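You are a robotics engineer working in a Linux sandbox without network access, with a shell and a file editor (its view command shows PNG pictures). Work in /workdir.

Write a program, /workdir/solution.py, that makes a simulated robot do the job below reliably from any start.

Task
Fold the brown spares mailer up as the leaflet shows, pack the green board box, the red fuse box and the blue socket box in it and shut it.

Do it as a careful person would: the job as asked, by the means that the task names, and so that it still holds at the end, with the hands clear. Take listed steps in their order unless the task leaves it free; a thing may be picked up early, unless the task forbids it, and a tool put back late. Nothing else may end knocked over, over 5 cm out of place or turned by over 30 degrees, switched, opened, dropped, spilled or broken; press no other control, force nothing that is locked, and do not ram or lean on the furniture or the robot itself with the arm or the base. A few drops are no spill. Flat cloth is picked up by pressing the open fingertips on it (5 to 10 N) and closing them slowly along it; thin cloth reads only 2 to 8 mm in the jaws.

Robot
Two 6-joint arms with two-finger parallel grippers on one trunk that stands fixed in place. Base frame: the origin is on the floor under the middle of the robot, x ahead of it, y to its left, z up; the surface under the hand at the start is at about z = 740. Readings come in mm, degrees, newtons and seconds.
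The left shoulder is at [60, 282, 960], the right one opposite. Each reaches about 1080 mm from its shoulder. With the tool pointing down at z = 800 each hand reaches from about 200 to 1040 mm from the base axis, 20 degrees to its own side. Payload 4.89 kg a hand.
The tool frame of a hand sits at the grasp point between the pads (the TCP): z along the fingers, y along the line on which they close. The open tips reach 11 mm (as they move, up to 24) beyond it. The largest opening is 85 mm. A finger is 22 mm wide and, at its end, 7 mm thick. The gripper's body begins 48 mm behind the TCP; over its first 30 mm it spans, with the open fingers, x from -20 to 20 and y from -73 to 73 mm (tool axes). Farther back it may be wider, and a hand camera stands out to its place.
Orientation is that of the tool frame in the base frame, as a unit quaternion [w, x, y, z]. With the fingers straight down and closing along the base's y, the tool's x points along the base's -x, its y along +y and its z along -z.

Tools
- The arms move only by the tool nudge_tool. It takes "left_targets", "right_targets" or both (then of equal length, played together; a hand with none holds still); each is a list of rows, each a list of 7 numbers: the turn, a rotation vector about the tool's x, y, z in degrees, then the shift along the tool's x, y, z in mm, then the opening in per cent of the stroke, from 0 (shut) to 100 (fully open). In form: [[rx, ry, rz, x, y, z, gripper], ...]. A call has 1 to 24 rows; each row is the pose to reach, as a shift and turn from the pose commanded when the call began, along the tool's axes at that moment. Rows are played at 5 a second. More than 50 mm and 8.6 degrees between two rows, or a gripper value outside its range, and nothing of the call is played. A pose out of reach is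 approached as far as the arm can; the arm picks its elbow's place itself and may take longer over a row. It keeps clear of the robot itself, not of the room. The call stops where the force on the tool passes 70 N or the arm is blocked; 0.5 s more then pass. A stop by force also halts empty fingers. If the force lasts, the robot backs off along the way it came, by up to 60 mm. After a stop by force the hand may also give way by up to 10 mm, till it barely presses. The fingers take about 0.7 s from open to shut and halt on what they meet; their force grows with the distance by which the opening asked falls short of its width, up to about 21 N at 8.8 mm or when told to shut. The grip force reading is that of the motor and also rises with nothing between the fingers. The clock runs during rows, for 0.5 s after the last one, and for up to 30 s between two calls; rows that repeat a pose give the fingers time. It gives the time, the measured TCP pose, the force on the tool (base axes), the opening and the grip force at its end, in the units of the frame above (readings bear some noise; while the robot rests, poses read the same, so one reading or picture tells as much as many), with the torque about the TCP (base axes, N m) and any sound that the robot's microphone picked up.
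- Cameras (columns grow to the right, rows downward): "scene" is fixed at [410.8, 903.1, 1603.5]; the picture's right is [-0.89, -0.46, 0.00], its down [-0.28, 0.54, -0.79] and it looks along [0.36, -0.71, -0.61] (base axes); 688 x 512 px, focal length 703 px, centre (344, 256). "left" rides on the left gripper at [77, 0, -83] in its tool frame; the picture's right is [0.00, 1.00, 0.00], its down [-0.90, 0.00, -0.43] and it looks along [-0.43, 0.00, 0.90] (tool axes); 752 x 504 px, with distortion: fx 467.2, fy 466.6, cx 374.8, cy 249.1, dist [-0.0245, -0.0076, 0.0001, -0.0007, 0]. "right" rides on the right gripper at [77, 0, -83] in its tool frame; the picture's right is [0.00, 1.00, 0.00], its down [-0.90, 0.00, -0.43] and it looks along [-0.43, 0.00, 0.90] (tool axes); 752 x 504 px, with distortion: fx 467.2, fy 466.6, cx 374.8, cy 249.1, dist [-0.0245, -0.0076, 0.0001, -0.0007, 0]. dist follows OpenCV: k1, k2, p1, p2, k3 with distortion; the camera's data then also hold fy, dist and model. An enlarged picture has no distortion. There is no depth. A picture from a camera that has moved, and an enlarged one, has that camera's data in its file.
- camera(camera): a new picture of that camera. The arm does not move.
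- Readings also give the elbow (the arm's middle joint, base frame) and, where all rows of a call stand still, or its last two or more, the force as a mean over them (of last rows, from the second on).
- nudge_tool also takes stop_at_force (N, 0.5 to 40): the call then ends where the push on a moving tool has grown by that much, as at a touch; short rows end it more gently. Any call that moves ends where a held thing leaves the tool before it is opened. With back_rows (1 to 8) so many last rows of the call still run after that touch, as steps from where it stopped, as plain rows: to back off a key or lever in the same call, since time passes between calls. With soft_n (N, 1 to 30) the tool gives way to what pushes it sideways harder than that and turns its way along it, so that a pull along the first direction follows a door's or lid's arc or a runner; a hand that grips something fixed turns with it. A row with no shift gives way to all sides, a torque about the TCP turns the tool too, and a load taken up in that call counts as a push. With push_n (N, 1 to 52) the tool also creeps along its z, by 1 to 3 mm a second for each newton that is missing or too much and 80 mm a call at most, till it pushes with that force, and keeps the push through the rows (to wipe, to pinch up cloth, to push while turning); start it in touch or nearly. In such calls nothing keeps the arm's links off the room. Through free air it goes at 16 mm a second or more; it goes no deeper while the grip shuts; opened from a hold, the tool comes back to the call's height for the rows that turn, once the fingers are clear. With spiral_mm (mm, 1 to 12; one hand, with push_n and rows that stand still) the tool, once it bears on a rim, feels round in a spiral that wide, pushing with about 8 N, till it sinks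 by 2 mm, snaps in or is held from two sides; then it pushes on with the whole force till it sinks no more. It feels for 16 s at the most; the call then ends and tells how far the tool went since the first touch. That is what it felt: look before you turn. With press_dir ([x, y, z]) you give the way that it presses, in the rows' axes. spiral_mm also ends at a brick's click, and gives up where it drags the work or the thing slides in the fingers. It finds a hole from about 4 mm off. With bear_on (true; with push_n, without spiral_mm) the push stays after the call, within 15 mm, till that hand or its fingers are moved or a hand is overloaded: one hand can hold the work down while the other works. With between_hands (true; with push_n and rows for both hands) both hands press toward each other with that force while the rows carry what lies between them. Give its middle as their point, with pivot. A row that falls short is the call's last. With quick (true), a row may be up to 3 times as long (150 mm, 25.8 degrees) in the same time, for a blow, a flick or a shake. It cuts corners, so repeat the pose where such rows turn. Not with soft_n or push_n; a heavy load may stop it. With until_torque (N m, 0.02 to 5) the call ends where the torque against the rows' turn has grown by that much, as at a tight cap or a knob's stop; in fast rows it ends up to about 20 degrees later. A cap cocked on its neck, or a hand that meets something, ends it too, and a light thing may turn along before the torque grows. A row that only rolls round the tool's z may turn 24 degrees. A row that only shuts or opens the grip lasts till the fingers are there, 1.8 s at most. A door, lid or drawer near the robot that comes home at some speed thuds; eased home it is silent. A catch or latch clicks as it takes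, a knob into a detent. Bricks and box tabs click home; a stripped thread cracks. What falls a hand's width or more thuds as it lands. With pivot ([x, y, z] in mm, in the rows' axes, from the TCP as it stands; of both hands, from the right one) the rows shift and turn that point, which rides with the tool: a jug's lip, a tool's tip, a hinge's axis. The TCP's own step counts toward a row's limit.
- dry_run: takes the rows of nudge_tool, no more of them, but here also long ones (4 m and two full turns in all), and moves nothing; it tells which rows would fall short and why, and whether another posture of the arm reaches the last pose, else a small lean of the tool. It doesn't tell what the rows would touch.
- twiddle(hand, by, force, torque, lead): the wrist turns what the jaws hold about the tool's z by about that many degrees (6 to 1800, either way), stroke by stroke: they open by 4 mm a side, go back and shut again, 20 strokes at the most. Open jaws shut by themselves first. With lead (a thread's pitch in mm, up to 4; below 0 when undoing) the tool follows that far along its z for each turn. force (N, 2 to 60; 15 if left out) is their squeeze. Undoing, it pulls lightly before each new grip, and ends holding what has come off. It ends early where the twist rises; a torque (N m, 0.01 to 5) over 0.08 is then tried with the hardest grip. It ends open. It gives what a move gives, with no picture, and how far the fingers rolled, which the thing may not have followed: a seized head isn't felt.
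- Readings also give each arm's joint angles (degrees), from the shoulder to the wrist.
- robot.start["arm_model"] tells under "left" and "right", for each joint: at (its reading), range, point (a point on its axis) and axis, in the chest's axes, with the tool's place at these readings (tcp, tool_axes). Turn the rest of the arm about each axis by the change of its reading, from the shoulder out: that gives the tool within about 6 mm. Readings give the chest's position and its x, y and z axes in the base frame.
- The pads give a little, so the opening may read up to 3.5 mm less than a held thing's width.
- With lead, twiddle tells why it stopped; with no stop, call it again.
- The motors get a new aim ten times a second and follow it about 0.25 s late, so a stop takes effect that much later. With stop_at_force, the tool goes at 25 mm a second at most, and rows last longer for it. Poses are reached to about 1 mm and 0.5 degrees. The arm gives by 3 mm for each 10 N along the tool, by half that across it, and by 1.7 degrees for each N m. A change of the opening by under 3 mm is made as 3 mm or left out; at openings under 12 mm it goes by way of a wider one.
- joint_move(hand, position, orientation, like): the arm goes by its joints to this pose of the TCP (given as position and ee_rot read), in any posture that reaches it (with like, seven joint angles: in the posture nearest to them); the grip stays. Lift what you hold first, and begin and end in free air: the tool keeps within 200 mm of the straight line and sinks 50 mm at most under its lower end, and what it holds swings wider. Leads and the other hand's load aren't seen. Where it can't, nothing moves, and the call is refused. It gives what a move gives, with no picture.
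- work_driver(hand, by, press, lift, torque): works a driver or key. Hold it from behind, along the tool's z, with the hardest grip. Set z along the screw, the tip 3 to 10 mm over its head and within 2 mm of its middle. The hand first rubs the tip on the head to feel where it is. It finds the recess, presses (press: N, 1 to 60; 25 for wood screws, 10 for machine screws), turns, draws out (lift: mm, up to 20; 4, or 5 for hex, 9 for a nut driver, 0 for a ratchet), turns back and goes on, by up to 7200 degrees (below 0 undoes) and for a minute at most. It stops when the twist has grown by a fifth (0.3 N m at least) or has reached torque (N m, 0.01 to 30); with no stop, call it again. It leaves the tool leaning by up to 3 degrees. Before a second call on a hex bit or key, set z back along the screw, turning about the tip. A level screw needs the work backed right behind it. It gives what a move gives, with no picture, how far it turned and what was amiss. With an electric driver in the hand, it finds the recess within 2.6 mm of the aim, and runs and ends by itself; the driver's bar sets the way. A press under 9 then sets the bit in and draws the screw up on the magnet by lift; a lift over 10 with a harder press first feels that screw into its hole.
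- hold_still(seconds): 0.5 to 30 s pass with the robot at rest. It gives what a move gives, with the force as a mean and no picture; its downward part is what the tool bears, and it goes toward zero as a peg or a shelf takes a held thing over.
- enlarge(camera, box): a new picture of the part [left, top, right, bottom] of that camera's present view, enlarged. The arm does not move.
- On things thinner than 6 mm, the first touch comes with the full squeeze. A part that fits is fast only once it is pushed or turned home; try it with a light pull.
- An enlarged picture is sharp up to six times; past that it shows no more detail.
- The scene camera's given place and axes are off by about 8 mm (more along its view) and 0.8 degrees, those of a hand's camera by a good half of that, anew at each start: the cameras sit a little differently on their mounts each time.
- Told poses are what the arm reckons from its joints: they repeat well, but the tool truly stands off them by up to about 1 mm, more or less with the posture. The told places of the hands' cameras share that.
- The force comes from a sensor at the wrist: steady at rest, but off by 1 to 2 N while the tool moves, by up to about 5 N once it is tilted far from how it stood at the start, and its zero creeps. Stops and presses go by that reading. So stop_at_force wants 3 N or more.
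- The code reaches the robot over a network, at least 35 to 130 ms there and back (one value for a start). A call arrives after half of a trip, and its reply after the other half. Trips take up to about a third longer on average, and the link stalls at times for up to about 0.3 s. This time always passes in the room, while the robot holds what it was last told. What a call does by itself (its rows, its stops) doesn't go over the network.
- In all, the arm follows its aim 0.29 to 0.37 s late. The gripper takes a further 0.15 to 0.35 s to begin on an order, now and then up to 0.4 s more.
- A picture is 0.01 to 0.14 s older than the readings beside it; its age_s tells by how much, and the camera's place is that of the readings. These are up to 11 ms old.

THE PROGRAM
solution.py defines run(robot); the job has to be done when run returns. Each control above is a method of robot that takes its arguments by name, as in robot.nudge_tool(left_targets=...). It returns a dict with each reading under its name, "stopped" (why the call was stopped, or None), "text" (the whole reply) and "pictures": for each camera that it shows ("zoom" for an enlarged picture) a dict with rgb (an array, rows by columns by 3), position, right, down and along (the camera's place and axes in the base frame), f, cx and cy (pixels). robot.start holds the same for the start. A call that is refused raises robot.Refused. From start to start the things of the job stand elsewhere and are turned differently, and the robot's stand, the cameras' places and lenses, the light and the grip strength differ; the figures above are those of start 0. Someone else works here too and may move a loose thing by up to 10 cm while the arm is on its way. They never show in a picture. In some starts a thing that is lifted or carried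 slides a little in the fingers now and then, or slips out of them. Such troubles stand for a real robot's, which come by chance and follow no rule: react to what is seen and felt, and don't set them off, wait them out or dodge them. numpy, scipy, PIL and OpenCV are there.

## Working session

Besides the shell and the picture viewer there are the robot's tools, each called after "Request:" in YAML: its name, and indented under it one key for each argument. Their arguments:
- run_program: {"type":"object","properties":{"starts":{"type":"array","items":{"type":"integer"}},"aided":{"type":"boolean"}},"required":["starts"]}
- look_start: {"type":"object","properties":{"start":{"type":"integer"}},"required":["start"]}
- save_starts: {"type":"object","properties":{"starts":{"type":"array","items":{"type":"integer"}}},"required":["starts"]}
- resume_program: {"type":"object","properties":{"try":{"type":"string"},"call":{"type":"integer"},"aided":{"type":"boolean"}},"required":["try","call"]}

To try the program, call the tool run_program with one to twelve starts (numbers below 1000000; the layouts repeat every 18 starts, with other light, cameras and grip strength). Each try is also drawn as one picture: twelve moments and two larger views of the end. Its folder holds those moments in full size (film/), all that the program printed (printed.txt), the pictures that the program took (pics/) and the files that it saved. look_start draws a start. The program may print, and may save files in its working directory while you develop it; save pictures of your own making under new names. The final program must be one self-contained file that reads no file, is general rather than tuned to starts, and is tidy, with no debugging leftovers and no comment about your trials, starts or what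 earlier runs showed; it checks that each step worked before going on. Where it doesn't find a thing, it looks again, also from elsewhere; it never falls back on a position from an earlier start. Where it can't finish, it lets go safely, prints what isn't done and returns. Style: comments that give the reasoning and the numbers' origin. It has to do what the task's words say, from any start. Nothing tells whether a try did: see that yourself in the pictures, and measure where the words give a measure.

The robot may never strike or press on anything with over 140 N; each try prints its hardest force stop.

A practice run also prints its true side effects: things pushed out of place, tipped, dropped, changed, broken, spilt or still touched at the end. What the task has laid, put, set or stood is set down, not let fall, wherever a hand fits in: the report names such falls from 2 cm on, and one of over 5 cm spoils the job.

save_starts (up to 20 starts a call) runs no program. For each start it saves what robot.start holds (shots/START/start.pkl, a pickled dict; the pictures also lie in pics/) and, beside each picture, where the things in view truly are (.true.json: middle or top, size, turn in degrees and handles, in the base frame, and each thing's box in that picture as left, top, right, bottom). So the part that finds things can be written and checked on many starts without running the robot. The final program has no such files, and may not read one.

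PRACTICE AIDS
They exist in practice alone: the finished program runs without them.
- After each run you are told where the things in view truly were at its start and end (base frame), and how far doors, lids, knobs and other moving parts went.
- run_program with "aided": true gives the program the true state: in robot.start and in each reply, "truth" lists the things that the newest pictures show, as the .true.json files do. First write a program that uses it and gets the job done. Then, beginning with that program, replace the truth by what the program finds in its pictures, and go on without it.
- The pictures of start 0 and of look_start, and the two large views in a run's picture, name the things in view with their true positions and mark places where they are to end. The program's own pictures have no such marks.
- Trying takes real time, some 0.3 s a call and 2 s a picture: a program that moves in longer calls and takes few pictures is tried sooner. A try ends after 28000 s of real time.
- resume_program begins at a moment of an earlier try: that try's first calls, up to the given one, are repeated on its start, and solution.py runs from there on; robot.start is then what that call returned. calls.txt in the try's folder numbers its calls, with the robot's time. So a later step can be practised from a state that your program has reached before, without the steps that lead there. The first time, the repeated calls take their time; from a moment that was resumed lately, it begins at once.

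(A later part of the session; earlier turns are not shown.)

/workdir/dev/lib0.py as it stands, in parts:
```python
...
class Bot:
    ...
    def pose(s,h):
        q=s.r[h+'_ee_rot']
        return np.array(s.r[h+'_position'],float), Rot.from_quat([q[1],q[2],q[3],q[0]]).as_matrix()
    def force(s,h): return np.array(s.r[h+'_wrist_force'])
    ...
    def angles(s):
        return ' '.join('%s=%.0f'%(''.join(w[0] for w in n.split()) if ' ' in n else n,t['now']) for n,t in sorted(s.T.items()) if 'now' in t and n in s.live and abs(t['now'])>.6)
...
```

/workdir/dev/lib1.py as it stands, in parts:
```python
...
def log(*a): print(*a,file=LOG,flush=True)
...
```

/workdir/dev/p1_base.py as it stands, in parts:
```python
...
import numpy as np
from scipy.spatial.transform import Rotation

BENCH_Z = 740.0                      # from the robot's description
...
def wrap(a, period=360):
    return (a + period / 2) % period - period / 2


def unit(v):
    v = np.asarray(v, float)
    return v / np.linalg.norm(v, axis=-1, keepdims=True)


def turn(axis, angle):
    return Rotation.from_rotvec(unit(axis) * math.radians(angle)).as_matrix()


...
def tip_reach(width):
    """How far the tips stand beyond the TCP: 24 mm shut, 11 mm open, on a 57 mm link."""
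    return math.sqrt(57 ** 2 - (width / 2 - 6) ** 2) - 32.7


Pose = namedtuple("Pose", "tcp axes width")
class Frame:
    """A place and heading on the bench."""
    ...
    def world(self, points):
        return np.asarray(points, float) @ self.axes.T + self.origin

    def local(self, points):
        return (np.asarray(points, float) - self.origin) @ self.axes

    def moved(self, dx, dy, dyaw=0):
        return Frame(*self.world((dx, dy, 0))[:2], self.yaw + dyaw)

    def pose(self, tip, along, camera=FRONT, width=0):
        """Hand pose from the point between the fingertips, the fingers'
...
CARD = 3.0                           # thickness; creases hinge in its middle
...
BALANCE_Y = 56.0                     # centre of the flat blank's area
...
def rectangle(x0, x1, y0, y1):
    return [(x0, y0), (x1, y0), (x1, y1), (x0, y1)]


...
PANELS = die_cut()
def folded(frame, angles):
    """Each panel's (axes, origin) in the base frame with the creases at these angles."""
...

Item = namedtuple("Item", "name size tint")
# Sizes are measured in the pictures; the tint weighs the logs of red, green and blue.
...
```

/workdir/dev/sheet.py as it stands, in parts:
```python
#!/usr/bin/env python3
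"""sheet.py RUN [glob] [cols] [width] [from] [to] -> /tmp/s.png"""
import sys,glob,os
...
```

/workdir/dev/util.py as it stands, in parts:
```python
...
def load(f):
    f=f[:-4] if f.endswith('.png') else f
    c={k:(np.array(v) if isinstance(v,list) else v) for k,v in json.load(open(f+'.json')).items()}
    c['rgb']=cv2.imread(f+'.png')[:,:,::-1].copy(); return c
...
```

```bash
cd /workdir; cat > dev/p2_vision.py <<'E'


# -------------------------------------------------------------------- seeing
# Things are found by laying a model's silhouette over the pictures.  A model is
# a list of slabs; a "shape" is a function from a few numbers to such a list.

Slab = namedtuple("Slab", "axes origin outline thickness")


def mailer_slabs(frame, angles):
    return [Slab(*place, PANELS[name].outline, CARD) for name, place in folded(frame, angles).items()]


def item_slabs(item, frame, foot=0):
    length, width, height = item.size
    outline = rectangle(-length / 2, length / 2, -width / 2, width / 2)
    return [Slab(frame.axes, frame.world((0, 0, foot + height / 2)), outline, height)]


def corners(slab):
    """The outline on both faces, in the base frame."""
    flat = np.array(slab.outline, float) @ slab.axes[:, :2].T + slab.origin
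    return np.concatenate([flat + face * slab.thickness / 2 * slab.axes[:, 2] for face in (-1, 1)])


def finger_hulls(pose):
    """Generous convex hulls round both fingers and their links, in the base frame."""
    tip, gap = tip_reach(pose.width) + 2, pose.width / 2
    profile = ((gap - 2, tip), (gap + 15, tip), (gap + 38, tip - 45), (75, -60), (5, -60))
    return [np.array([(x, sign * y, z) for x in (-17, 17) for y, z in profile]) @ pose.axes.T + pose.tcp
            for sign in (-1, 1)]


class View:
    """A hand camera's picture, as logs of red, green and blue relative to grey."""

    def __init__(self, picture, pose, mount):
        self.mount = mount           # correction of the told place; shared by a camera's views
        self.told = np.array(picture["position"], float)
        self.axes = np.column_stack([picture[key] for key in ("right", "down", "along")])
        self.focal = np.array([picture["f"], picture.get("fy", picture["f"])], float)
        self.centre = np.array([picture["cx"], picture["cy"]], float)
        lens = np.vstack([np.column_stack([np.diag(self.focal), self.centre]), (0, 0, 1)])
        distortion = np.array(picture.get("dist", np.zeros(5)), float)
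        rgb = cv2.undistort(np.asarray(picture["rgb"], np.float32), lens, distortion)

        free = cv2.undistort(np.full(rgb.shape[:2], 255, np.uint8), lens, distortion) == 255
        self.free = (free & ~self.cover(finger_hulls(pose), free.shape)).astype(np.float32)

        # Adding 8 grey levels keeps the logs of dark pixels calm.  Bench and floor are
        # grey and less brown than card, so the least brown fifth gives the colour cast.
        logs = np.log(cv2.GaussianBlur(rgb, (0, 0), 0.7) + 8)
        pixels = logs[self.free > 0][::7]
        brown = pixels @ BROWN.weights
        self.logs = logs - np.median(pixels[abs(brown - np.percentile(brown, 20)) < 0.1], axis=0)

    def project(self, points, mount=None):
        mount = self.mount if mount is None else mount
        seen = ((points - self.told) @ self.axes - mount[:3]) @ cv2.Rodrigues(np.radians(mount[3:]))[0]
        return self.centre + self.focal * seen[..., :2] / np.maximum(seen[..., 2:], 10)

    def cover(self, bodies, shape, scale=1):
        """Mask of the pixels that these convex bodies hide."""
        mask = np.zeros(shape, np.uint8)
        for body in bodies:
            hull = cv2.convexHull(np.round(self.project(body) * (8 / scale)).astype(np.int32))
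            cv2.fillConvexPoly(mask, hull, 1, shift=3)
        return mask > 0

    def share(self, colour):
        """How fully each pixel has that colour: 0 for grey, 1 for the pure colour."""
        strength = self.logs @ np.array(colour.weights, np.float32) / colour.contrast
        foreign = self.logs @ np.array(colour.foreign, np.float32) > colour.limit
        return np.where(foreign, 0, np.clip(strength, 0, 1.2)).astype(np.float32)

    def plan(self, image, points):
        """The image sampled at base-frame points, and whether each is in free view."""
        pixels = self.project(points)
        return sample(image, pixels), sample(self.free, pixels) > 0.99


def sample(image, pixels):
    pixels = np.asarray(pixels, np.float32)
    return cv2.remap(image, pixels[..., 0], pixels[..., 1], cv2.INTER_LINEAR)


def outline_points(slabs, spacing):
    """Points along the slabs' outlines: slab index, place and edge direction in the slab."""
    index, places, ways = [], [], []
    for i, slab in enumerate(slabs):
        for a, b in zip(slab.outline, [*slab.outline[1:], slab.outline[0]]):
            a, b = np.array([*a, 0.0]), np.array([*b, 0.0])
            count = max(1, round(np.linalg.norm(b - a) / spacing))
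            index += [i] * count
            places += [a + (b - a) * (k + 0.5) / count for k in range(count)]
            ways += [unit(b - a)] * count
    return np.array(index), np.array(places), np.array(ways)


def placed(slabs, index, places):
    axes, origins = np.array([s.axes for s in slabs]), np.array([s.origin for s in slabs])
    return np.einsum("nij,nj->ni", axes[index], places) + origins[index]


def silhouette(view, slabs, spacing):
    """Outline points with background beside them: index, place, pixel and outward normal."""
    index, places, ways = outline_points(slabs, spacing)
    pixels = view.project(placed(slabs, index, places))
    along = view.project(placed(slabs, index, places + ways)) - pixels
    across = unit(along[:, ::-1] * (1, -1) + 1e-9)
    to_face = np.outer([slabs[i].thickness / 2 for i in index], (0, 0, 1))
    face_shift = view.project(placed(slabs, index, places + to_face)) - pixels
    # Either side of an edge may be the outer one; the face lying farther out bounds it.
    normals = np.concatenate([across, -across])
    outer_face = np.sign(np.sum(normals * np.tile(face_shift, (2, 1)), axis=1))
    index = np.tile(index, 2)
    places = np.tile(places, (2, 1)) + np.tile(to_face, (2, 1)) * outer_face[:, None]
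    pixels = view.project(placed(slabs, index, places))
    hidden = view.cover([corners(s) for s in slabs], view.free.shape).astype(np.float32)
    beside = pixels[:, None] + normals[:, None] * np.array([2.5, 5, 8])[:, None]
    within = pixels[:, None] + normals[:, None] * np.array([-6, 0, 6])[:, None]
    keep = (sample(hidden, beside).max(axis=1) < 0.3) & (sample(view.free, within).min(axis=1) > 0.99)
    return index[keep], places[keep], pixels[keep], normals[keep]


def edge_offsets(share, pixels, normals, reach):
    """How far along each normal the colour ends, in pixels; NaN where it doesn't within reach."""
    if not len(pixels):
        return np.zeros(0)
    steps = np.arange(-reach - 3, reach + 3.1, 0.5)
    profiles = sample(share, pixels[:, None] + normals[:, None] * steps[:, None])
    drops = profiles[:, :-8] - profiles[:, 8:]                  # over 4 pixels
    best = np.argmax(drops * (1 - 0.3 * abs(steps[4:-4]) / reach), axis=1).clip(2, drops.shape[1] - 3)
    window = np.take_along_axis(profiles, best[:, None] + np.arange(-2, 11), axis=1)
    slopes = np.maximum(window[:, :-1] - window[:, 1:], 0) ** 2 + 1e-9
    offsets = steps[best + 4] + slopes @ np.arange(-2.75, 3, 0.5) / slopes.sum(axis=1)
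    return np.where(window[:, 2] - window[:, 10] > 0.35, offsets, np.nan)


def overlay(views, shape, colour):
    """A function that counts where a shape and the colour disagree, at a third of the resolution."""
    small = [(view, view.share(colour)[::3, ::3] > 0.5, view.free[::3, ::3] > 0) for view in views]

    def disagreement(values):
        bodies = [corners(slab) for slab in shape(values)]
        return sum(np.count_nonzero((view.cover(bodies, free.shape, 3) ^ coloured) & free)
                   for view, coloured, free in small)
    return disagreement


def descend(cost, values, steps):
    """Pattern search; crude, but it finds its way from far off."""
    values, lowest = np.array(values, float), cost(values)
    for scale in (1, 0.5, 0.25, 0.125):
        improved = True
        while improved:
            improved = False
            for change in np.concatenate([np.diag(steps), -np.diag(steps)]) * scale:
                trial = cost(values + change)
                if trial < lowest:
                    values, lowest, improved = values + change, trial, True
    return lowest, values


def refine(views, shape, colour, values, spreads, mounts=(), spacing=6):
    """Pulls the shape's silhouette onto the colour's edges.  Returns its numbers and the
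    share of the silhouette that then lies on an edge.  Mounts given are adjusted too."""
    shares = [view.share(colour) for view in views]
    count = len(values)
    prior = np.concatenate([values, np.zeros(6 * len(mounts))])
    spreads = np.concatenate([spreads, *[MOUNT_SPREAD] * len(mounts)])
    numbers = np.concatenate([values, *mounts])

    def adopt(numbers):
        for mount, value in zip(mounts, numbers[count:].reshape(-1, 6)):
            mount[:] = value
        return shape(numbers[:count])

    def match(reach):
        slabs, matches, total = adopt(numbers), [], 0
        for view, share in zip(views, shares):
            index, places, pixels, normals = silhouette(view, slabs, spacing)
            offsets = edge_offsets(share, pixels, normals, reach)
            found = abs(offsets) <= reach
            targets = pixels + normals * offsets[:, None]
            matches.append((view, index[found], places[found], targets[found], normals[found]))
            total += len(index)
        return matches, sum(len(m[1]) for m in matches) / max(total, 20)

    def misses(numbers, matches):
        slabs = adopt(numbers)
        return np.concatenate([(numbers - prior) / spreads] + [
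            np.sum((view.project(placed(slabs, index, places)) - targets) * normals, axis=1)
            for view, index, places, targets, normals in matches])

    for reach in (16, 8, 4):
        numbers = least_squares(misses, numbers, args=(match(reach)[0],), loss="cauchy", x_scale=spreads,
                                f_scale=reach / 4, diff_step=1e-6, ftol=1e-4, max_nfev=20).x
    return numbers[:count], match(3)[1]


# The told place of a hand's camera is off by about 4.5 mm and 0.5 degrees.
MOUNT_SPREAD = np.array([4.5, 4.5, 4.5, 0.5, 0.5, 0.5])


def bench_grid(height, cell):
    """Points over all the bench that the arms can reach."""
    x, y = np.meshgrid(np.arange(300, 1200, cell), np.arange(-750, 750, cell), indexing="ij")
    return np.stack([x, y, np.full(x.shape, BENCH_Z + height)], axis=-1)


def blobs(views, colour, height, cell):
    """Patches of the colour at that height, largest first, as arrays of (x, y).  What
    stands higher or lies on the floor falls elsewhere in each view and drops out."""
    points = bench_grid(height, cell)
    votes = np.zeros(points.shape[:2])
    for view in views:
        share, free = view.plan(view.share(colour), points)
        votes += np.where(share > 0.5, 1, -1) * free
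    mask = cv2.morphologyEx((votes > 0).astype(np.uint8), cv2.MORPH_CLOSE, np.ones((7, 7), np.uint8))
    count, labels, stats, _ = cv2.connectedComponentsWithStats(mask)
    order = sorted(range(1, count), key=lambda i: -stats[i, cv2.CC_STAT_AREA])
    return [points[labels == i][:, :2] for i in order[:30]]


def find_mailer(views, angles, guess=None, loose=(), mounts=()):
    """The mailer's frame, its angles with the loose ones measured, and how well that fits (0 to 1)."""
    def state(values):
        return Frame(*values[:3]), {**angles, **dict(zip(loose, values[3:]))}

    def shape(values):
        return mailer_slabs(*state(values))

    bends = [angles.get(name, 0) for name in loose]
    cost = overlay(views, shape, BROWN)
    if guess is None:
        patches = blobs(views, BROWN, CARD, 4)
        if not patches:
            return None, angles, 0
        middle = patches[0].mean(axis=0)
        frames = [Frame(*middle, yaw).moved(0, -BALANCE_Y) for yaw in range(-180, 180, 10)]
        starts = sorted(([f.x, f.y, f.yaw, *bends] for f in frames), key=cost)[:4]
    else:
        starts = [[guess.x, guess.y, guess.yaw, *bends]]
    steps = [16, 16, 8] + [16] * len(loose)
    values = min((descend(cost, start, steps) for start in starts), key=lambda result: result[0])[1]
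    values, fit = refine(views, shape, BROWN, values, steps, mounts)
    return *state(values), fit


def find_item(views, item, foot=0):
    """Frame of the box (X along its length) lying flat at that height, or None."""
    length, width, height = item.size
    best, best_fit = None, 0.6
    for patch in blobs(views, item.colour, foot + height / 2, 2):
        (x, y), sides, angle = cv2.minAreaRect(patch.astype(np.float32))
        if not (0.6 * length < max(sides) < length + 35 and 0.6 * width < min(sides) < width + 35):
            continue
        for yaw in (angle, angle + 90):
            values, fit = refine(views, lambda v: item_slabs(item, Frame(*v), foot), item.colour,
                                 [x, y, yaw], [10, 10, 20], spacing=3)
            if fit > best_fit:
                best, best_fit = Frame(*values), fit
    return best


def find_bench_edge(views, near):
    """A frame on the bench's front edge with Y pointing across the bench, or None.

    The edge shows as a pale rim against the top.  Of all lines that pass between the
    robot and the point given, it is the one along which that step adds up highest."""
    along, across = np.meshgrid(np.arange(-500, 500, 4), np.arange(-450, 40, 1.0))
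    grid = np.stack([along, across, 0 * along], axis=-1)
    images = [(view, view.logs.mean(axis=2), cv2.dilate(view.share(BROWN), np.ones((15, 15))))
              for view in views]

    def best_line(yaw):
        frame = Frame(*near[:2], yaw)
        total = np.zeros(len(across) - 4)
        for view, light, card in images:
            brightness, free = view.plan(light, frame.world(grid))
            free &= view.plan(card, frame.world(grid))[0] < 0.5
            steps = np.clip(brightness[:-4] - brightness[4:], -0.08, 0.08)
            total += np.sum(steps * (free[:-4] & free[4:]), axis=1)
        return total.max(), frame.moved(0, across[total.argmax() + 2, 0])

    strength, edge = max(map(best_line, np.arange(-160, -20, 1.0)), key=lambda line: line[0])
    strength, edge = max(map(best_line, edge.yaw + np.arange(-1, 1.1, 0.1)), key=lambda line: line[0])
    return edge, strength
E
python3 - <<'E'
import re
s=open('/workdir/dev/p1_base.py').read()
i=s.index('Item = namedtuple')
s=s[:i]+'''# Colours are told by differences of the logs of red, green and blue, which shade leaves
# alone: the weights, the value that the colour gives, and a test that rules others out.
Colour = namedtuple("Colour", "weights contrast foreign limit")
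BROWN = Colour((1, 0, -1), 0.41, (1, 0, -1), 0.75)

Item = namedtuple("Item", "name size colour")
GREEN = Item("green board box", (75, 46, 16), Colour((-1, 1, 0), 0.8, (0, -1, 1), -0.05))
RED = Item("red fuse box", (50, 34, 16), Colour((1, -1.5, 0.5), 1.0, (0, 1, -1), 0.4))
BLUE = Item("blue socket box", (55, 36, 16), Colour((-1, 0, 1), 0.9, (0, 1, -1), 0.0))
ITEMS = (GREEN, RED, BLUE)
'''
s=s.replace('from scipy.spatial.transform import Rotation','from scipy.optimize import least_squares\nfrom scipy.spatial.transform import Rotation')
s=s.replace('    return Rotation.from_rotvec(unit(axis) * math.radians(angle)).as_matrix()','    return cv2.Rodrigues(unit(axis) * math.radians(angle))[0]')
open('/workdir/dev/p1_base.py','w').write(s)
E
cat > dev/off.py <<'E'
"""offline helpers: exec this to get the program's functions"""
import json,pickle,time,glob,sys,os
for _f in ('p1_base','p2_vision'): exec(open('/workdir/dev/%s.py'%_f).read())
np.set_printoptions(precision=1,suppress=True,linewidth=200)
def loadpic(f):
    f=f[:-4] if f.endswith('.png') else f
    c={k:(np.array(v) if isinstance(v,list) else v) for k,v in json.load(open(f+'.json')).items()}
    c['rgb']=cv2.imread(f+'.png')[:,:,::-1].copy(); return c
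def pose_of(c,width=85):
    r,d,a=c['right'],c['down'],c['along']
    x=-0.9023*d-0.4311*a; z=-0.4311*d+0.9023*a
    ax=np.c_[x,r,z]; return Pose(c['position']-ax@[77,0,-83],ax,width)
def mkview(f,mount=None,width=85):
    c=loadpic(f); v=View(c,pose_of(c,width),np.zeros(6) if mount is None else mount); v.rgb=c['rgb']; v.c=c
    lens=np.array([[v.focal[0],0,v.centre[0]],[0,v.focal[1],v.centre[1]],[0,0,1]]); v.rgb=cv2.undistort(c['rgb'],lens,c.get('dist',np.zeros(5)))
    return v
def truth(i):
    T={}
    for c in ('left','right','scene'):
        t=json.load(open(f'/workdir/shots/{i}/pics/000_{c}.true.json'))
        for x in (t['things'] if isinstance(t,dict) else t): T[x['name']]=x
    return T
def draw(v,slabs,colour=None,spacing=6):
    im=v.rgb.copy(); im[v.free==0]//=2
    if slabs:
        _,_,p,n=silhouette(v,slabs,spacing); o=edge_offsets(v.share(colour or BROWN),p,n,3)
        for q,k in zip(p,o): cv2.circle(im,(int(round(q[0])),int(round(q[1]))),1,(0,0,255) if abs(k)<=3 else (255,0,0),-1)
    return im
def wire(v,slabs,im=None):
    im=v.rgb.copy() if im is None else im
    for s in slabs:
        p=v.project(np.array(s.outline,float)@s.axes[:,:2].T+s.origin); cv2.polylines(im,[np.round(p*8).astype(np.int32)],True,(0,0,255),1,cv2.LINE_AA,3)
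    return im
def sheet(ims,cols=2,w=752,f='/tmp/s.png'):
    ims=[cv2.resize(i,(w,int(i.shape[0]*w/i.shape[1])),interpolation=cv2.INTER_AREA) for i in ims]
    while len(ims)%cols: ims.append(np.zeros_like(ims[0]))
    cv2.imwrite(f,np.vstack([np.hstack(ims[i:i+cols]) for i in range(0,len(ims),cols)])[:,:,::-1])
E
cat > /tmp/t.py <<'E'
exec(open('/workdir/dev/off.py').read())
ims=[]
for i in range(18):
    T=truth(i); m=T['brown spares mailer']; t0=time.time()
    ms=[np.zeros(6),np.zeros(6)]
    V=[mkview(f'shots/{i}/pics/000_{c}',mm) for c,mm in zip(('left','right'),ms)]
    f,a,fit=find_mailer(V,{},mounts=ms); t1=time.time()
    e,st=find_bench_edge(V,f.world((0,56,0))); t2=time.time()
    o='%2d d=%s dyaw %.1f fit %.2f edge %.0f %.0f %.1f s%.0f'%(i,f.origin[:2]-m['centre'][:2],wrap(f.yaw-m['yaw']),fit,e.x,e.y,e.yaw,st)
    for it in ITEMS:
        g=find_item(V,it); tt=T.get(it.name)
        o+=' | none' if g is None else ' | %s %.0f'%(g.origin[:2]-tt['centre'][:2],wrap(g.yaw-tt['yaw'],180))
    print(o,'t %.1f %.1f %.1f'%(t1-t0,t2-t1,time.time()-t2),flush=True)
    if i in(0,2,6): ims+=[draw(v,mailer_slabs(f,a)) for v in V]
sheet(ims)
E
python3 /tmp/t.py
```

```text
 0 d=[ 63.6 -53.8] dyaw 105.1 fit 0.17 edge 588 30 -90.2 s10 | [41.9 10.5] 1 | [ 8.2 -2.7] -1 | [14.6 -2. ] -1 t 0.8 6.0 0.2
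 1 d=[-1.5 -3.9] dyaw -0.1 fit 0.99 edge 579 25 -90.0 s17 | none | [ 2.1 -5.8] 1 | none t 0.5 4.4 0.1
 2 d=[5.8 3.9] dyaw -0.7 fit 1.00 edge 650 250 -135.8 s8 | [8.1 3.7] -1 | [7.7 2. ] -0 | [11.7  0. ] -0 t 0.5 4.4 0.2
 3 d=[ 2.3 -3.3] dyaw 0.1 fit 0.98 edge 585 -5 -90.3 s19 | [ 3.8 -2.9] 0 | [ 3.1 -4.6] -0 | [ 4.9 -5.9] -1 t 0.4 4.1 0.2
 4 d=[ 56.9 -53.4] dyaw 111.1 fit 0.15 edge 637 -111 -89.1 s9 | none | [10.  5.] -0 | [13.1  5.9] -1 t 0.5 4.2 0.2
 5 d=[-1.  -2.1] dyaw -0.0 fit 0.98 edge 581 72 -89.9 s17 | [0.  1.6] 0 | [ 1.7 -3.9] -0 | [ 5.4 -2.9] -0 t 0.4 4.4 0.2
 6 d=[-2.9 -1. ] dyaw 0.1 fit 0.98 edge 577 43 -90.2 s6 | [ 11.5 -13.3] -87 | [-1.6 -1.8] 0 | [-1.4 -2.4] 0 t 0.5 4.2 0.2
 7 d=[-4.4 -5.2] dyaw -0.7 fit 0.99 edge 627 239 -90.2 s18 | none | [-6.3 -1.5] 1 | none t 0.6 4.5 0.1
 8 d=[4.8 3.6] dyaw -0.1 fit 0.97 edge 587 93 -90.1 s23 | none | [6.6 2.8] -0 | [6.4 1.9] -2 t 0.5 4.5 0.2
 9 d=[-1.4 -0. ] dyaw -1.1 fit 0.93 edge 579 10 -90.9 s7 | [ 7.  -0.7] -1 | [-0.2 -2.1] -0 | [-1.  -3.3] -1 t 0.6 4.2 0.2
10 d=[63.3 43.2] dyaw -108.0 fit 0.17 edge 632 -99 -90.1 s11 | [-2.7  8. ] 1 | [13.9 -3.6] 1 | [19.9 -1.6] 1 t 0.6 4.3 0.2
11 d=[1.9 2.6] dyaw -0.4 fit 0.99 edge 583 35 -90.1 s8 | [9.6 4.5] -1 | [-1.6  2.6] -1 | [-2.6  4.9] -0 t 0.7 4.4 0.2
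12 d=[57.6 61. ] dyaw -111.6 fit 0.14 edge 592 135 -90.4 s15 | [16.4  3.7] -0 | [-11.9   3.8] 0 | [-9.2  2.6] 0 t 0.5 4.4 0.2
13 d=[-73.2   0.9] dyaw -112.7 fit 0.15 edge 680 296 -134.3 s5 | none | [-10.5  32.8] -1 | [-9.3 31.4] -0 t 0.5 4.4 0.2
14 d=[56.  50.1] dyaw -110.6 fit 0.14 edge 580 133 -90.9 s11 | [ 2.2 -1.8] 1 | [-10.5  -0.4] -1 | [-12.    1.9] -1 t 0.5 4.5 0.2
15 d=[ 1.1 -0.8] dyaw -0.3 fit 0.96 edge 584 65 -90.2 s5 | none | [ 1.2 -2.3] -1 | [-1.1 -1.2] -0 t 0.5 4.3 0.2
16 d=[ 0.1 -1.4] dyaw 0.1 fit 0.97 edge 582 120 -89.9 s21 | [-0.1  0.2] 0 | none | none t 0.5 4.3 0.1
17 d=[ 53.7 -54.4] dyaw 108.7 fit 0.15 edge 627 52 -89.4 s7 | [ 3.4 -1.3] -4 | none | none t 0.5 4.2 0.2
```

```bash
cd /workdir; python3 - <<'E'
s=open('dev/p2_vision.py').read()
old=s[s.index("        frames = [Frame(*middle, yaw)"):s.index("    else:\n        starts = [[guess.x")]
new='''        frames = [Frame(*middle, yaw).moved(0, -BALANCE_Y) for yaw in range(-180, 180, 20)]
        starts = [[f.x, f.y, f.yaw, *bends] for f in frames]
'''
s=s.replace(old,new)
open('dev/p2_vision.py','w').write(s)
E
python3 /tmp/t.py
```

```text
 0 d=[ 5.8 -2.2] dyaw -0.6 fit 0.96 edge 587 20 -90.3 s19 | [11.8 -0.9] 1 | [ 3.9 -3. ] -1 | [ 6.7 -3.7] -1 t 1.8 6.1 0.3
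 1 d=[-1.5 -3.9] dyaw -0.1 fit 0.99 edge 579 25 -90.0 s17 | none | [ 2.1 -5.8] 1 | none t 1.5 4.8 0.2
 2 d=[5.8 3.9] dyaw -0.7 fit 1.00 edge 650 250 -135.8 s8 | [8.1 3.7] -1 | [7.7 2. ] -0 | [11.7  0. ] -0 t 1.5 4.5 0.2
 3 d=[ 2.3 -3.3] dyaw 0.1 fit 0.97 edge 585 -5 -90.3 s19 | [ 3.8 -3. ] 0 | [ 3.1 -4.7] -0 | [ 4.8 -6. ] -1 t 1.6 5.1 0.2
 4 d=[1.2 3.3] dyaw 0.2 fit 0.98 edge 632 -106 -90.0 s14 | none | [2.8 2.3] -0 | [3.5 3.3] -0 t 1.4 4.0 0.1
 5 d=[-1. -2.] dyaw -0.0 fit 0.98 edge 581 72 -89.9 s17 | [0.1 1.7] 0 | [ 1.8 -3.8] -0 | [ 5.4 -2.8] -0 t 1.3 4.1 0.2
 6 d=[-2.8 -0.9] dyaw 0.1 fit 0.98 edge 577 43 -90.2 s6 | [ 11.5 -13.2] -87 | [-1.6 -1.8] 0 | [-1.4 -2.3] 0 t 1.5 4.1 0.2
 7 d=[-4.4 -5.4] dyaw -0.7 fit 0.99 edge 627 238 -90.2 s18 | none | [-6.4 -1.6] 1 | none t 1.6 4.2 0.2
 8 d=[4.8 3.6] dyaw -0.1 fit 0.97 edge 587 93 -90.1 s23 | none | [6.6 2.8] -0 | [6.4 2. ] -2 t 1.4 3.9 0.2
 9 d=[-1.4  0. ] dyaw -1.1 fit 0.93 edge 579 10 -90.9 s7 | [ 7.  -0.6] -1 | [-0.2 -2.1] -0 | [-1.  -3.3] -1 t 1.3 3.9 0.2
10 d=[ 1.2 -0.7] dyaw -0.0 fit 0.97 edge 633 -102 -89.7 s20 | [2.2 2.1] 1 | [ 2.4 -0.2] 0 | [ 3.6 -0.5] -1 t 1.4 3.9 0.2
11 d=[1.9 2.5] dyaw -0.4 fit 0.99 edge 583 35 -90.1 s8 | [9.6 4.4] -1 | [-1.6  2.6] -1 | [-2.6  4.8] -0 t 1.4 3.9 0.2
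12 d=[5.7 4.8] dyaw 0.1 fit 0.98 edge 587 137 -89.7 s20 | [4.7 7. ] 0 | [13.2  5.3] 0 | [9.4 5.8] 0 t 1.4 3.6 0.2
13 d=[ 4.3 -4. ] dyaw 0.1 fit 1.00 edge 672 265 -134.3 s7 | none | [ 5.5 -6.4] -1 | [ 4.7 -5.3] -0 t 1.5 4.1 0.2
14 d=[ 1.6 -2.7] dyaw 0.1 fit 0.97 edge 584 123 -90.0 s21 | [ 1.4 -0.7] 1 | [ 5.3 -3.1] -1 | [ 4.8 -3. ] 0 t 1.2 3.7 0.2
15 d=[ 1.1 -0.9] dyaw -0.3 fit 0.97 edge 584 64 -90.2 s5 | none | [ 1.2 -2.3] -1 | [-1.  -1.3] -0 t 1.4 3.9 0.2
16 d=[ 0.1 -1.5] dyaw 0.1 fit 0.97 edge 582 120 -90.0 s21 | [-0.1  0.1] 0 | none | none t 1.4 4.3 0.1
17 d=[ 3.6 -0.6] dyaw -0.5 fit 0.94 edge 636 53 -90.6 s14 | [ 9.3 -1.2] -1 | none | none t 1.4 4.0 0.1
```

View /tmp/s.png

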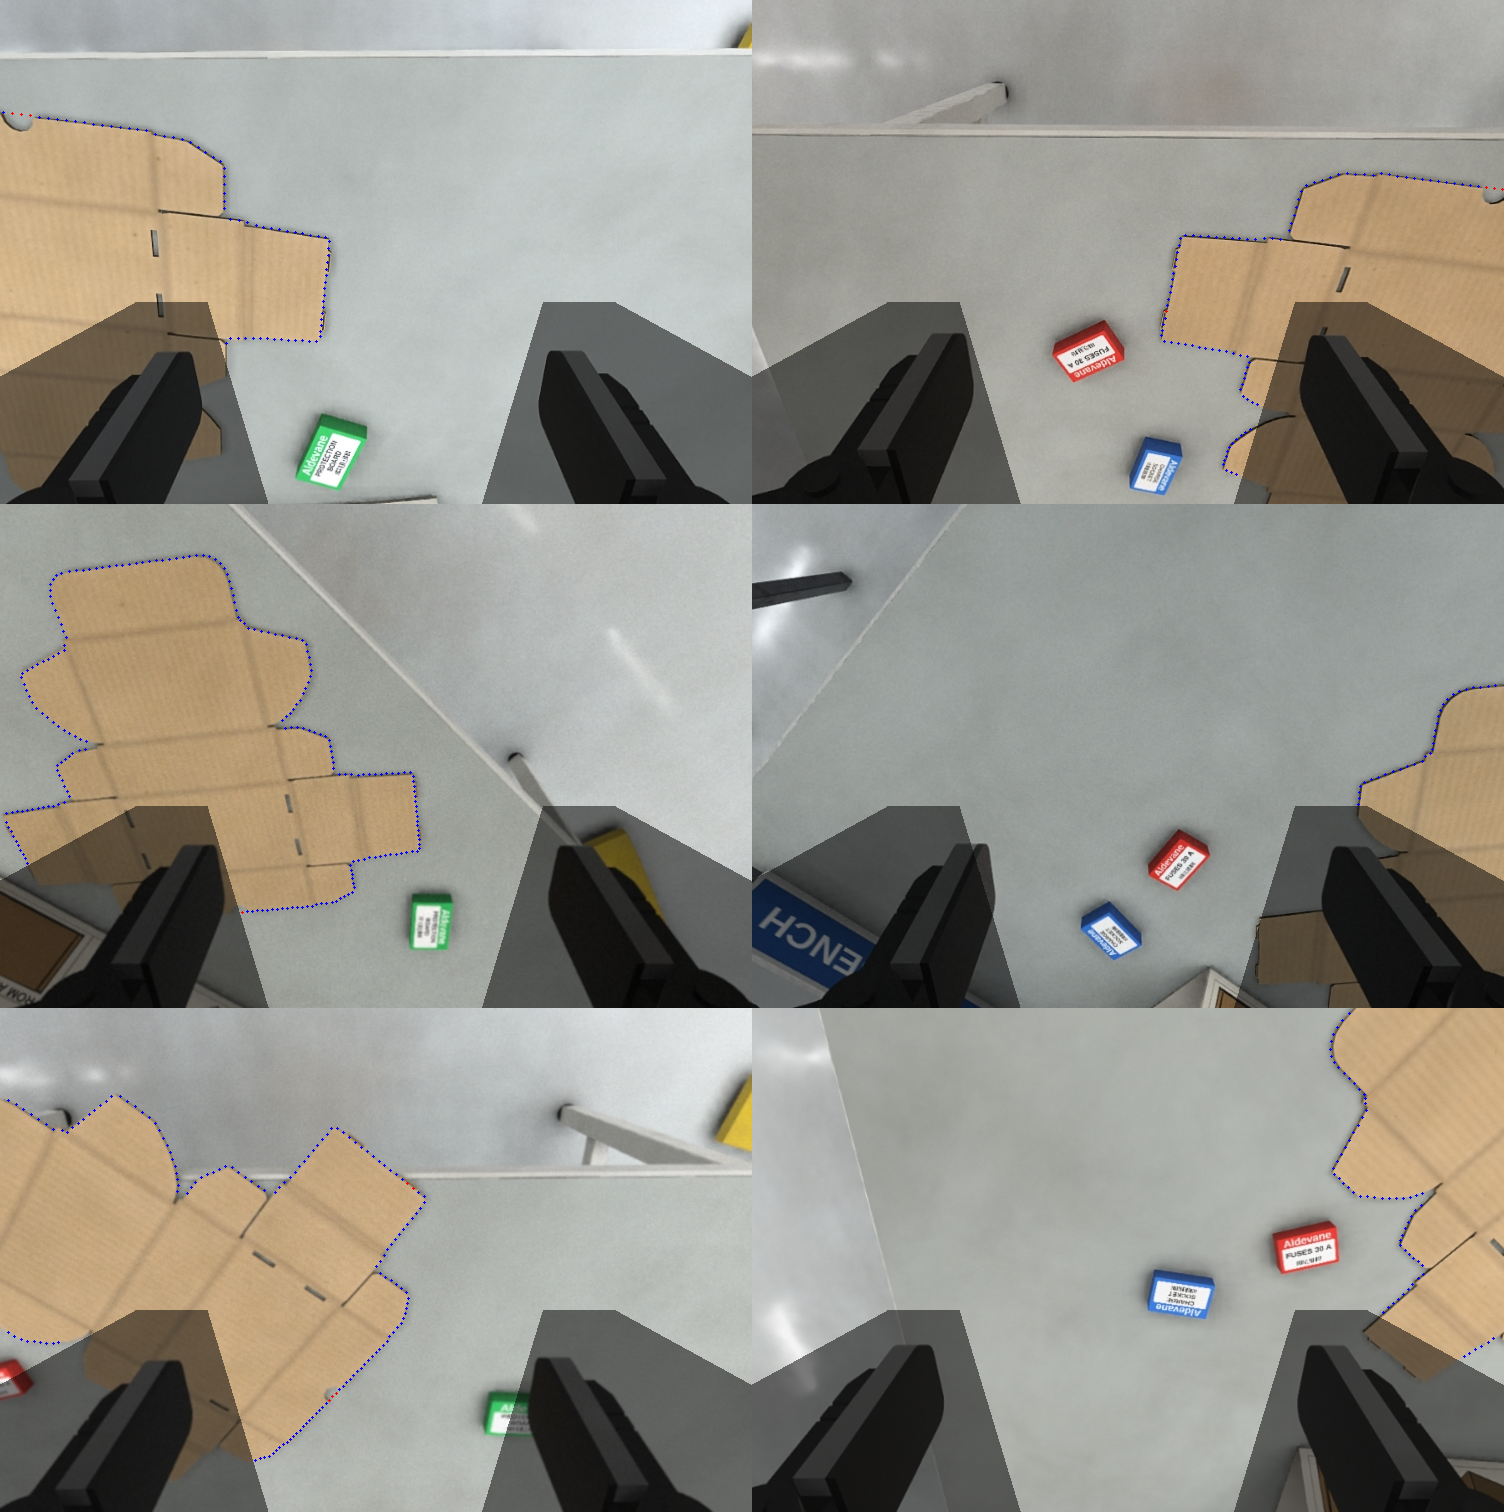

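```bash
cd /workdir; grep -rh -A3 -i "dry\|fall short\|would" runs/0*/log.txt runs/0*/printed.txt 2>/dev/null | head -20; cat > /tmp/t2.py <<'E'
exec(open('/workdir/dev/off.py').read())
E={0:585,1:580,3:583,4:631,5:582,6:580,7:631,8:583,9:580,10:632,11:581,12:582,14:582,15:583,16:582,17:632}
ims=[]
for i in range(18):
    T=truth(i); m=T['brown spares mailer']; f=Frame(*m['centre'][:2],m['yaw'])
    e=Frame(E[i],0,-90) if i in E else (Frame(645,246,-135) if i==2 else Frame(668,269,-134.5))
    im=np.full((420,520,3),255,np.uint8)
    def px(p): p=np.array(p); return np.c_[260-p[...,1].ravel()/2.5,(1300-p[...,0].ravel())/2.5].astype(np.int32)
    for s in mailer_slabs(f,{}): cv2.fillPoly(im,[px(corners(s)[:len(s.outline)])],(220,180,130))
    cv2.polylines(im,[px(e.world([(-700,0,0),(700,0,0)]))],False,(0,0,0))
    st=e.moved(0,15) if i in E else e.moved(e.local((520,130,740))[0],15)
    for s in mailer_slabs(st,{}): cv2.polylines(im,[px(corners(s)[:len(s.outline)])],True,(120,120,120))
    o='%2d com %s '%(i,f.world((0,56,0))[:2])
    for it,col in zip(ITEMS,((0,160,0),(220,0,0),(0,0,220))):
        t=T.get(it.name)
        if not t: o+=' none'; continue
        g=Frame(*t['centre'][:2],t['yaw']); cv2.fillPoly(im,[px(corners(item_slabs(it,g)[0])[:4])],col)
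        d=[np.hypot(g.x-60,g.y-y) for y in(420,-420)]; k=int(np.argmin(d)); az=np.degrees(np.arctan2(g.y-(420,-420)[k],g.x-60))
        o+=' | %s r%s %.0f a%.0f'%(st.local(g.origin)[:2].round(),'LR'[k],d[k],wrap(g.yaw-az,180))
    for y in(420,-420): cv2.circle(im,tuple(px([60,y])[0].tolist()),int(900/2.5),(200,200,255))
    cv2.putText(im,str(i),(5,25),0,.8,(0,0,0),2); ims.append(im); print(o)
sheet(ims,6,310)
E
python3 /tmp/t2.py
```

```text
 0 com [788.6  21.2]  | [-244.  336.] rL 894 a-11 | [258. 162.] rR 720 a-73 | [198. 298.] rR 867 a-30
 1 com [768.7  28.5]  | [-376.  365.] rL 901 a-12 | [273. 281.] rR 829 a86 | [285. 411.] rR 956 a-81
 2 com [804.4  80.2]  | [-469.  167.] rL 930 a5 | [ 81. 400.] rR 728 a-49 | [ 62. 507.] rR 801 a27
 3 com [770.9  -3. ]  | [-382.  237.] rL 776 a32 | [275. 217.] rR 769 a36 | [327. 323.] rR 866 a20
 4 com [ 784. -109.]  | [-345.  165.] rL 755 a66 | [387. 269.] rR 856 a-28 | [276. 311.] rR 908 a61
 5 com [768.5  74.3]  | [-351.  340.] rL 880 a1 | [249. 167.] rR 724 a-50 | [225. 423.] rR 980 a-33
 6 com [705.8  43.5]  | [-374.  242.] rL 778 a89 | [162. 193.] rR 772 a84 | [269. 240.] rR 790 a69
 7 com [820.  243.5]  | [-430.  401.] rL 987 a86 | [ 29. 140.] rR 825 a-1 | [ 50. 342.] rR 999 a-37
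 8 com [818.3  89.2]  | [-307.  313.] rL 858 a-25 | [ 91. 391.] rR 986 a-53 | [252. 420.] rR 973 a-23
 9 com [730.8   8.9]  | [-263.  332.] rL 881 a53 | [230. 279.] rR 836 a-10 | [346. 188.] rR 727 a-7
10 com [817.5 -99.8]  | [-238.  273.] rL 879 a88 | [313. 276.] rR 870 a-25 | [281. 399.] rR 996 a-57
11 com [774.1  31.9]  | [-338.  432.] rL 971 a84 | [185. 279.] rR 848 a-0 | [357. 345.] rR 883 a-45
12 com [769.7 132.9]  | [-342.  263.] rL 804 a54 | [190. 388.] rR 953 a13 | [124. 290.] rR 878 a67
13 com [769.7 170.1]  | [-438.  284.] rL 1005 a-23 | [122. 385.] rR 689 a-40 | [ 54. 292.] rR 709 a-50
14 com [808.8 125.1]  | [-347.  340.] rL 880 a-68 | [148. 232.] rR 816 a35 | [242. 208.] rR 766 a-44
15 com [761.5  65. ]  | [-413.  225.] rL 763 a88 | [184. 343.] rR 912 a52 | [364. 176.] rR 716 a11
16 com [807.8 121.3]  | [-387.  142.] rL 680 a-65 | [223. 382.] rR 940 a82 | [360. 262.] rR 801 a8
17 com [779.  52.]  | [-402.  166.] rL 753 a36 | [ 73. 340.] rR 990 a-13 | [139. 391.] rR 1018 a-11
```

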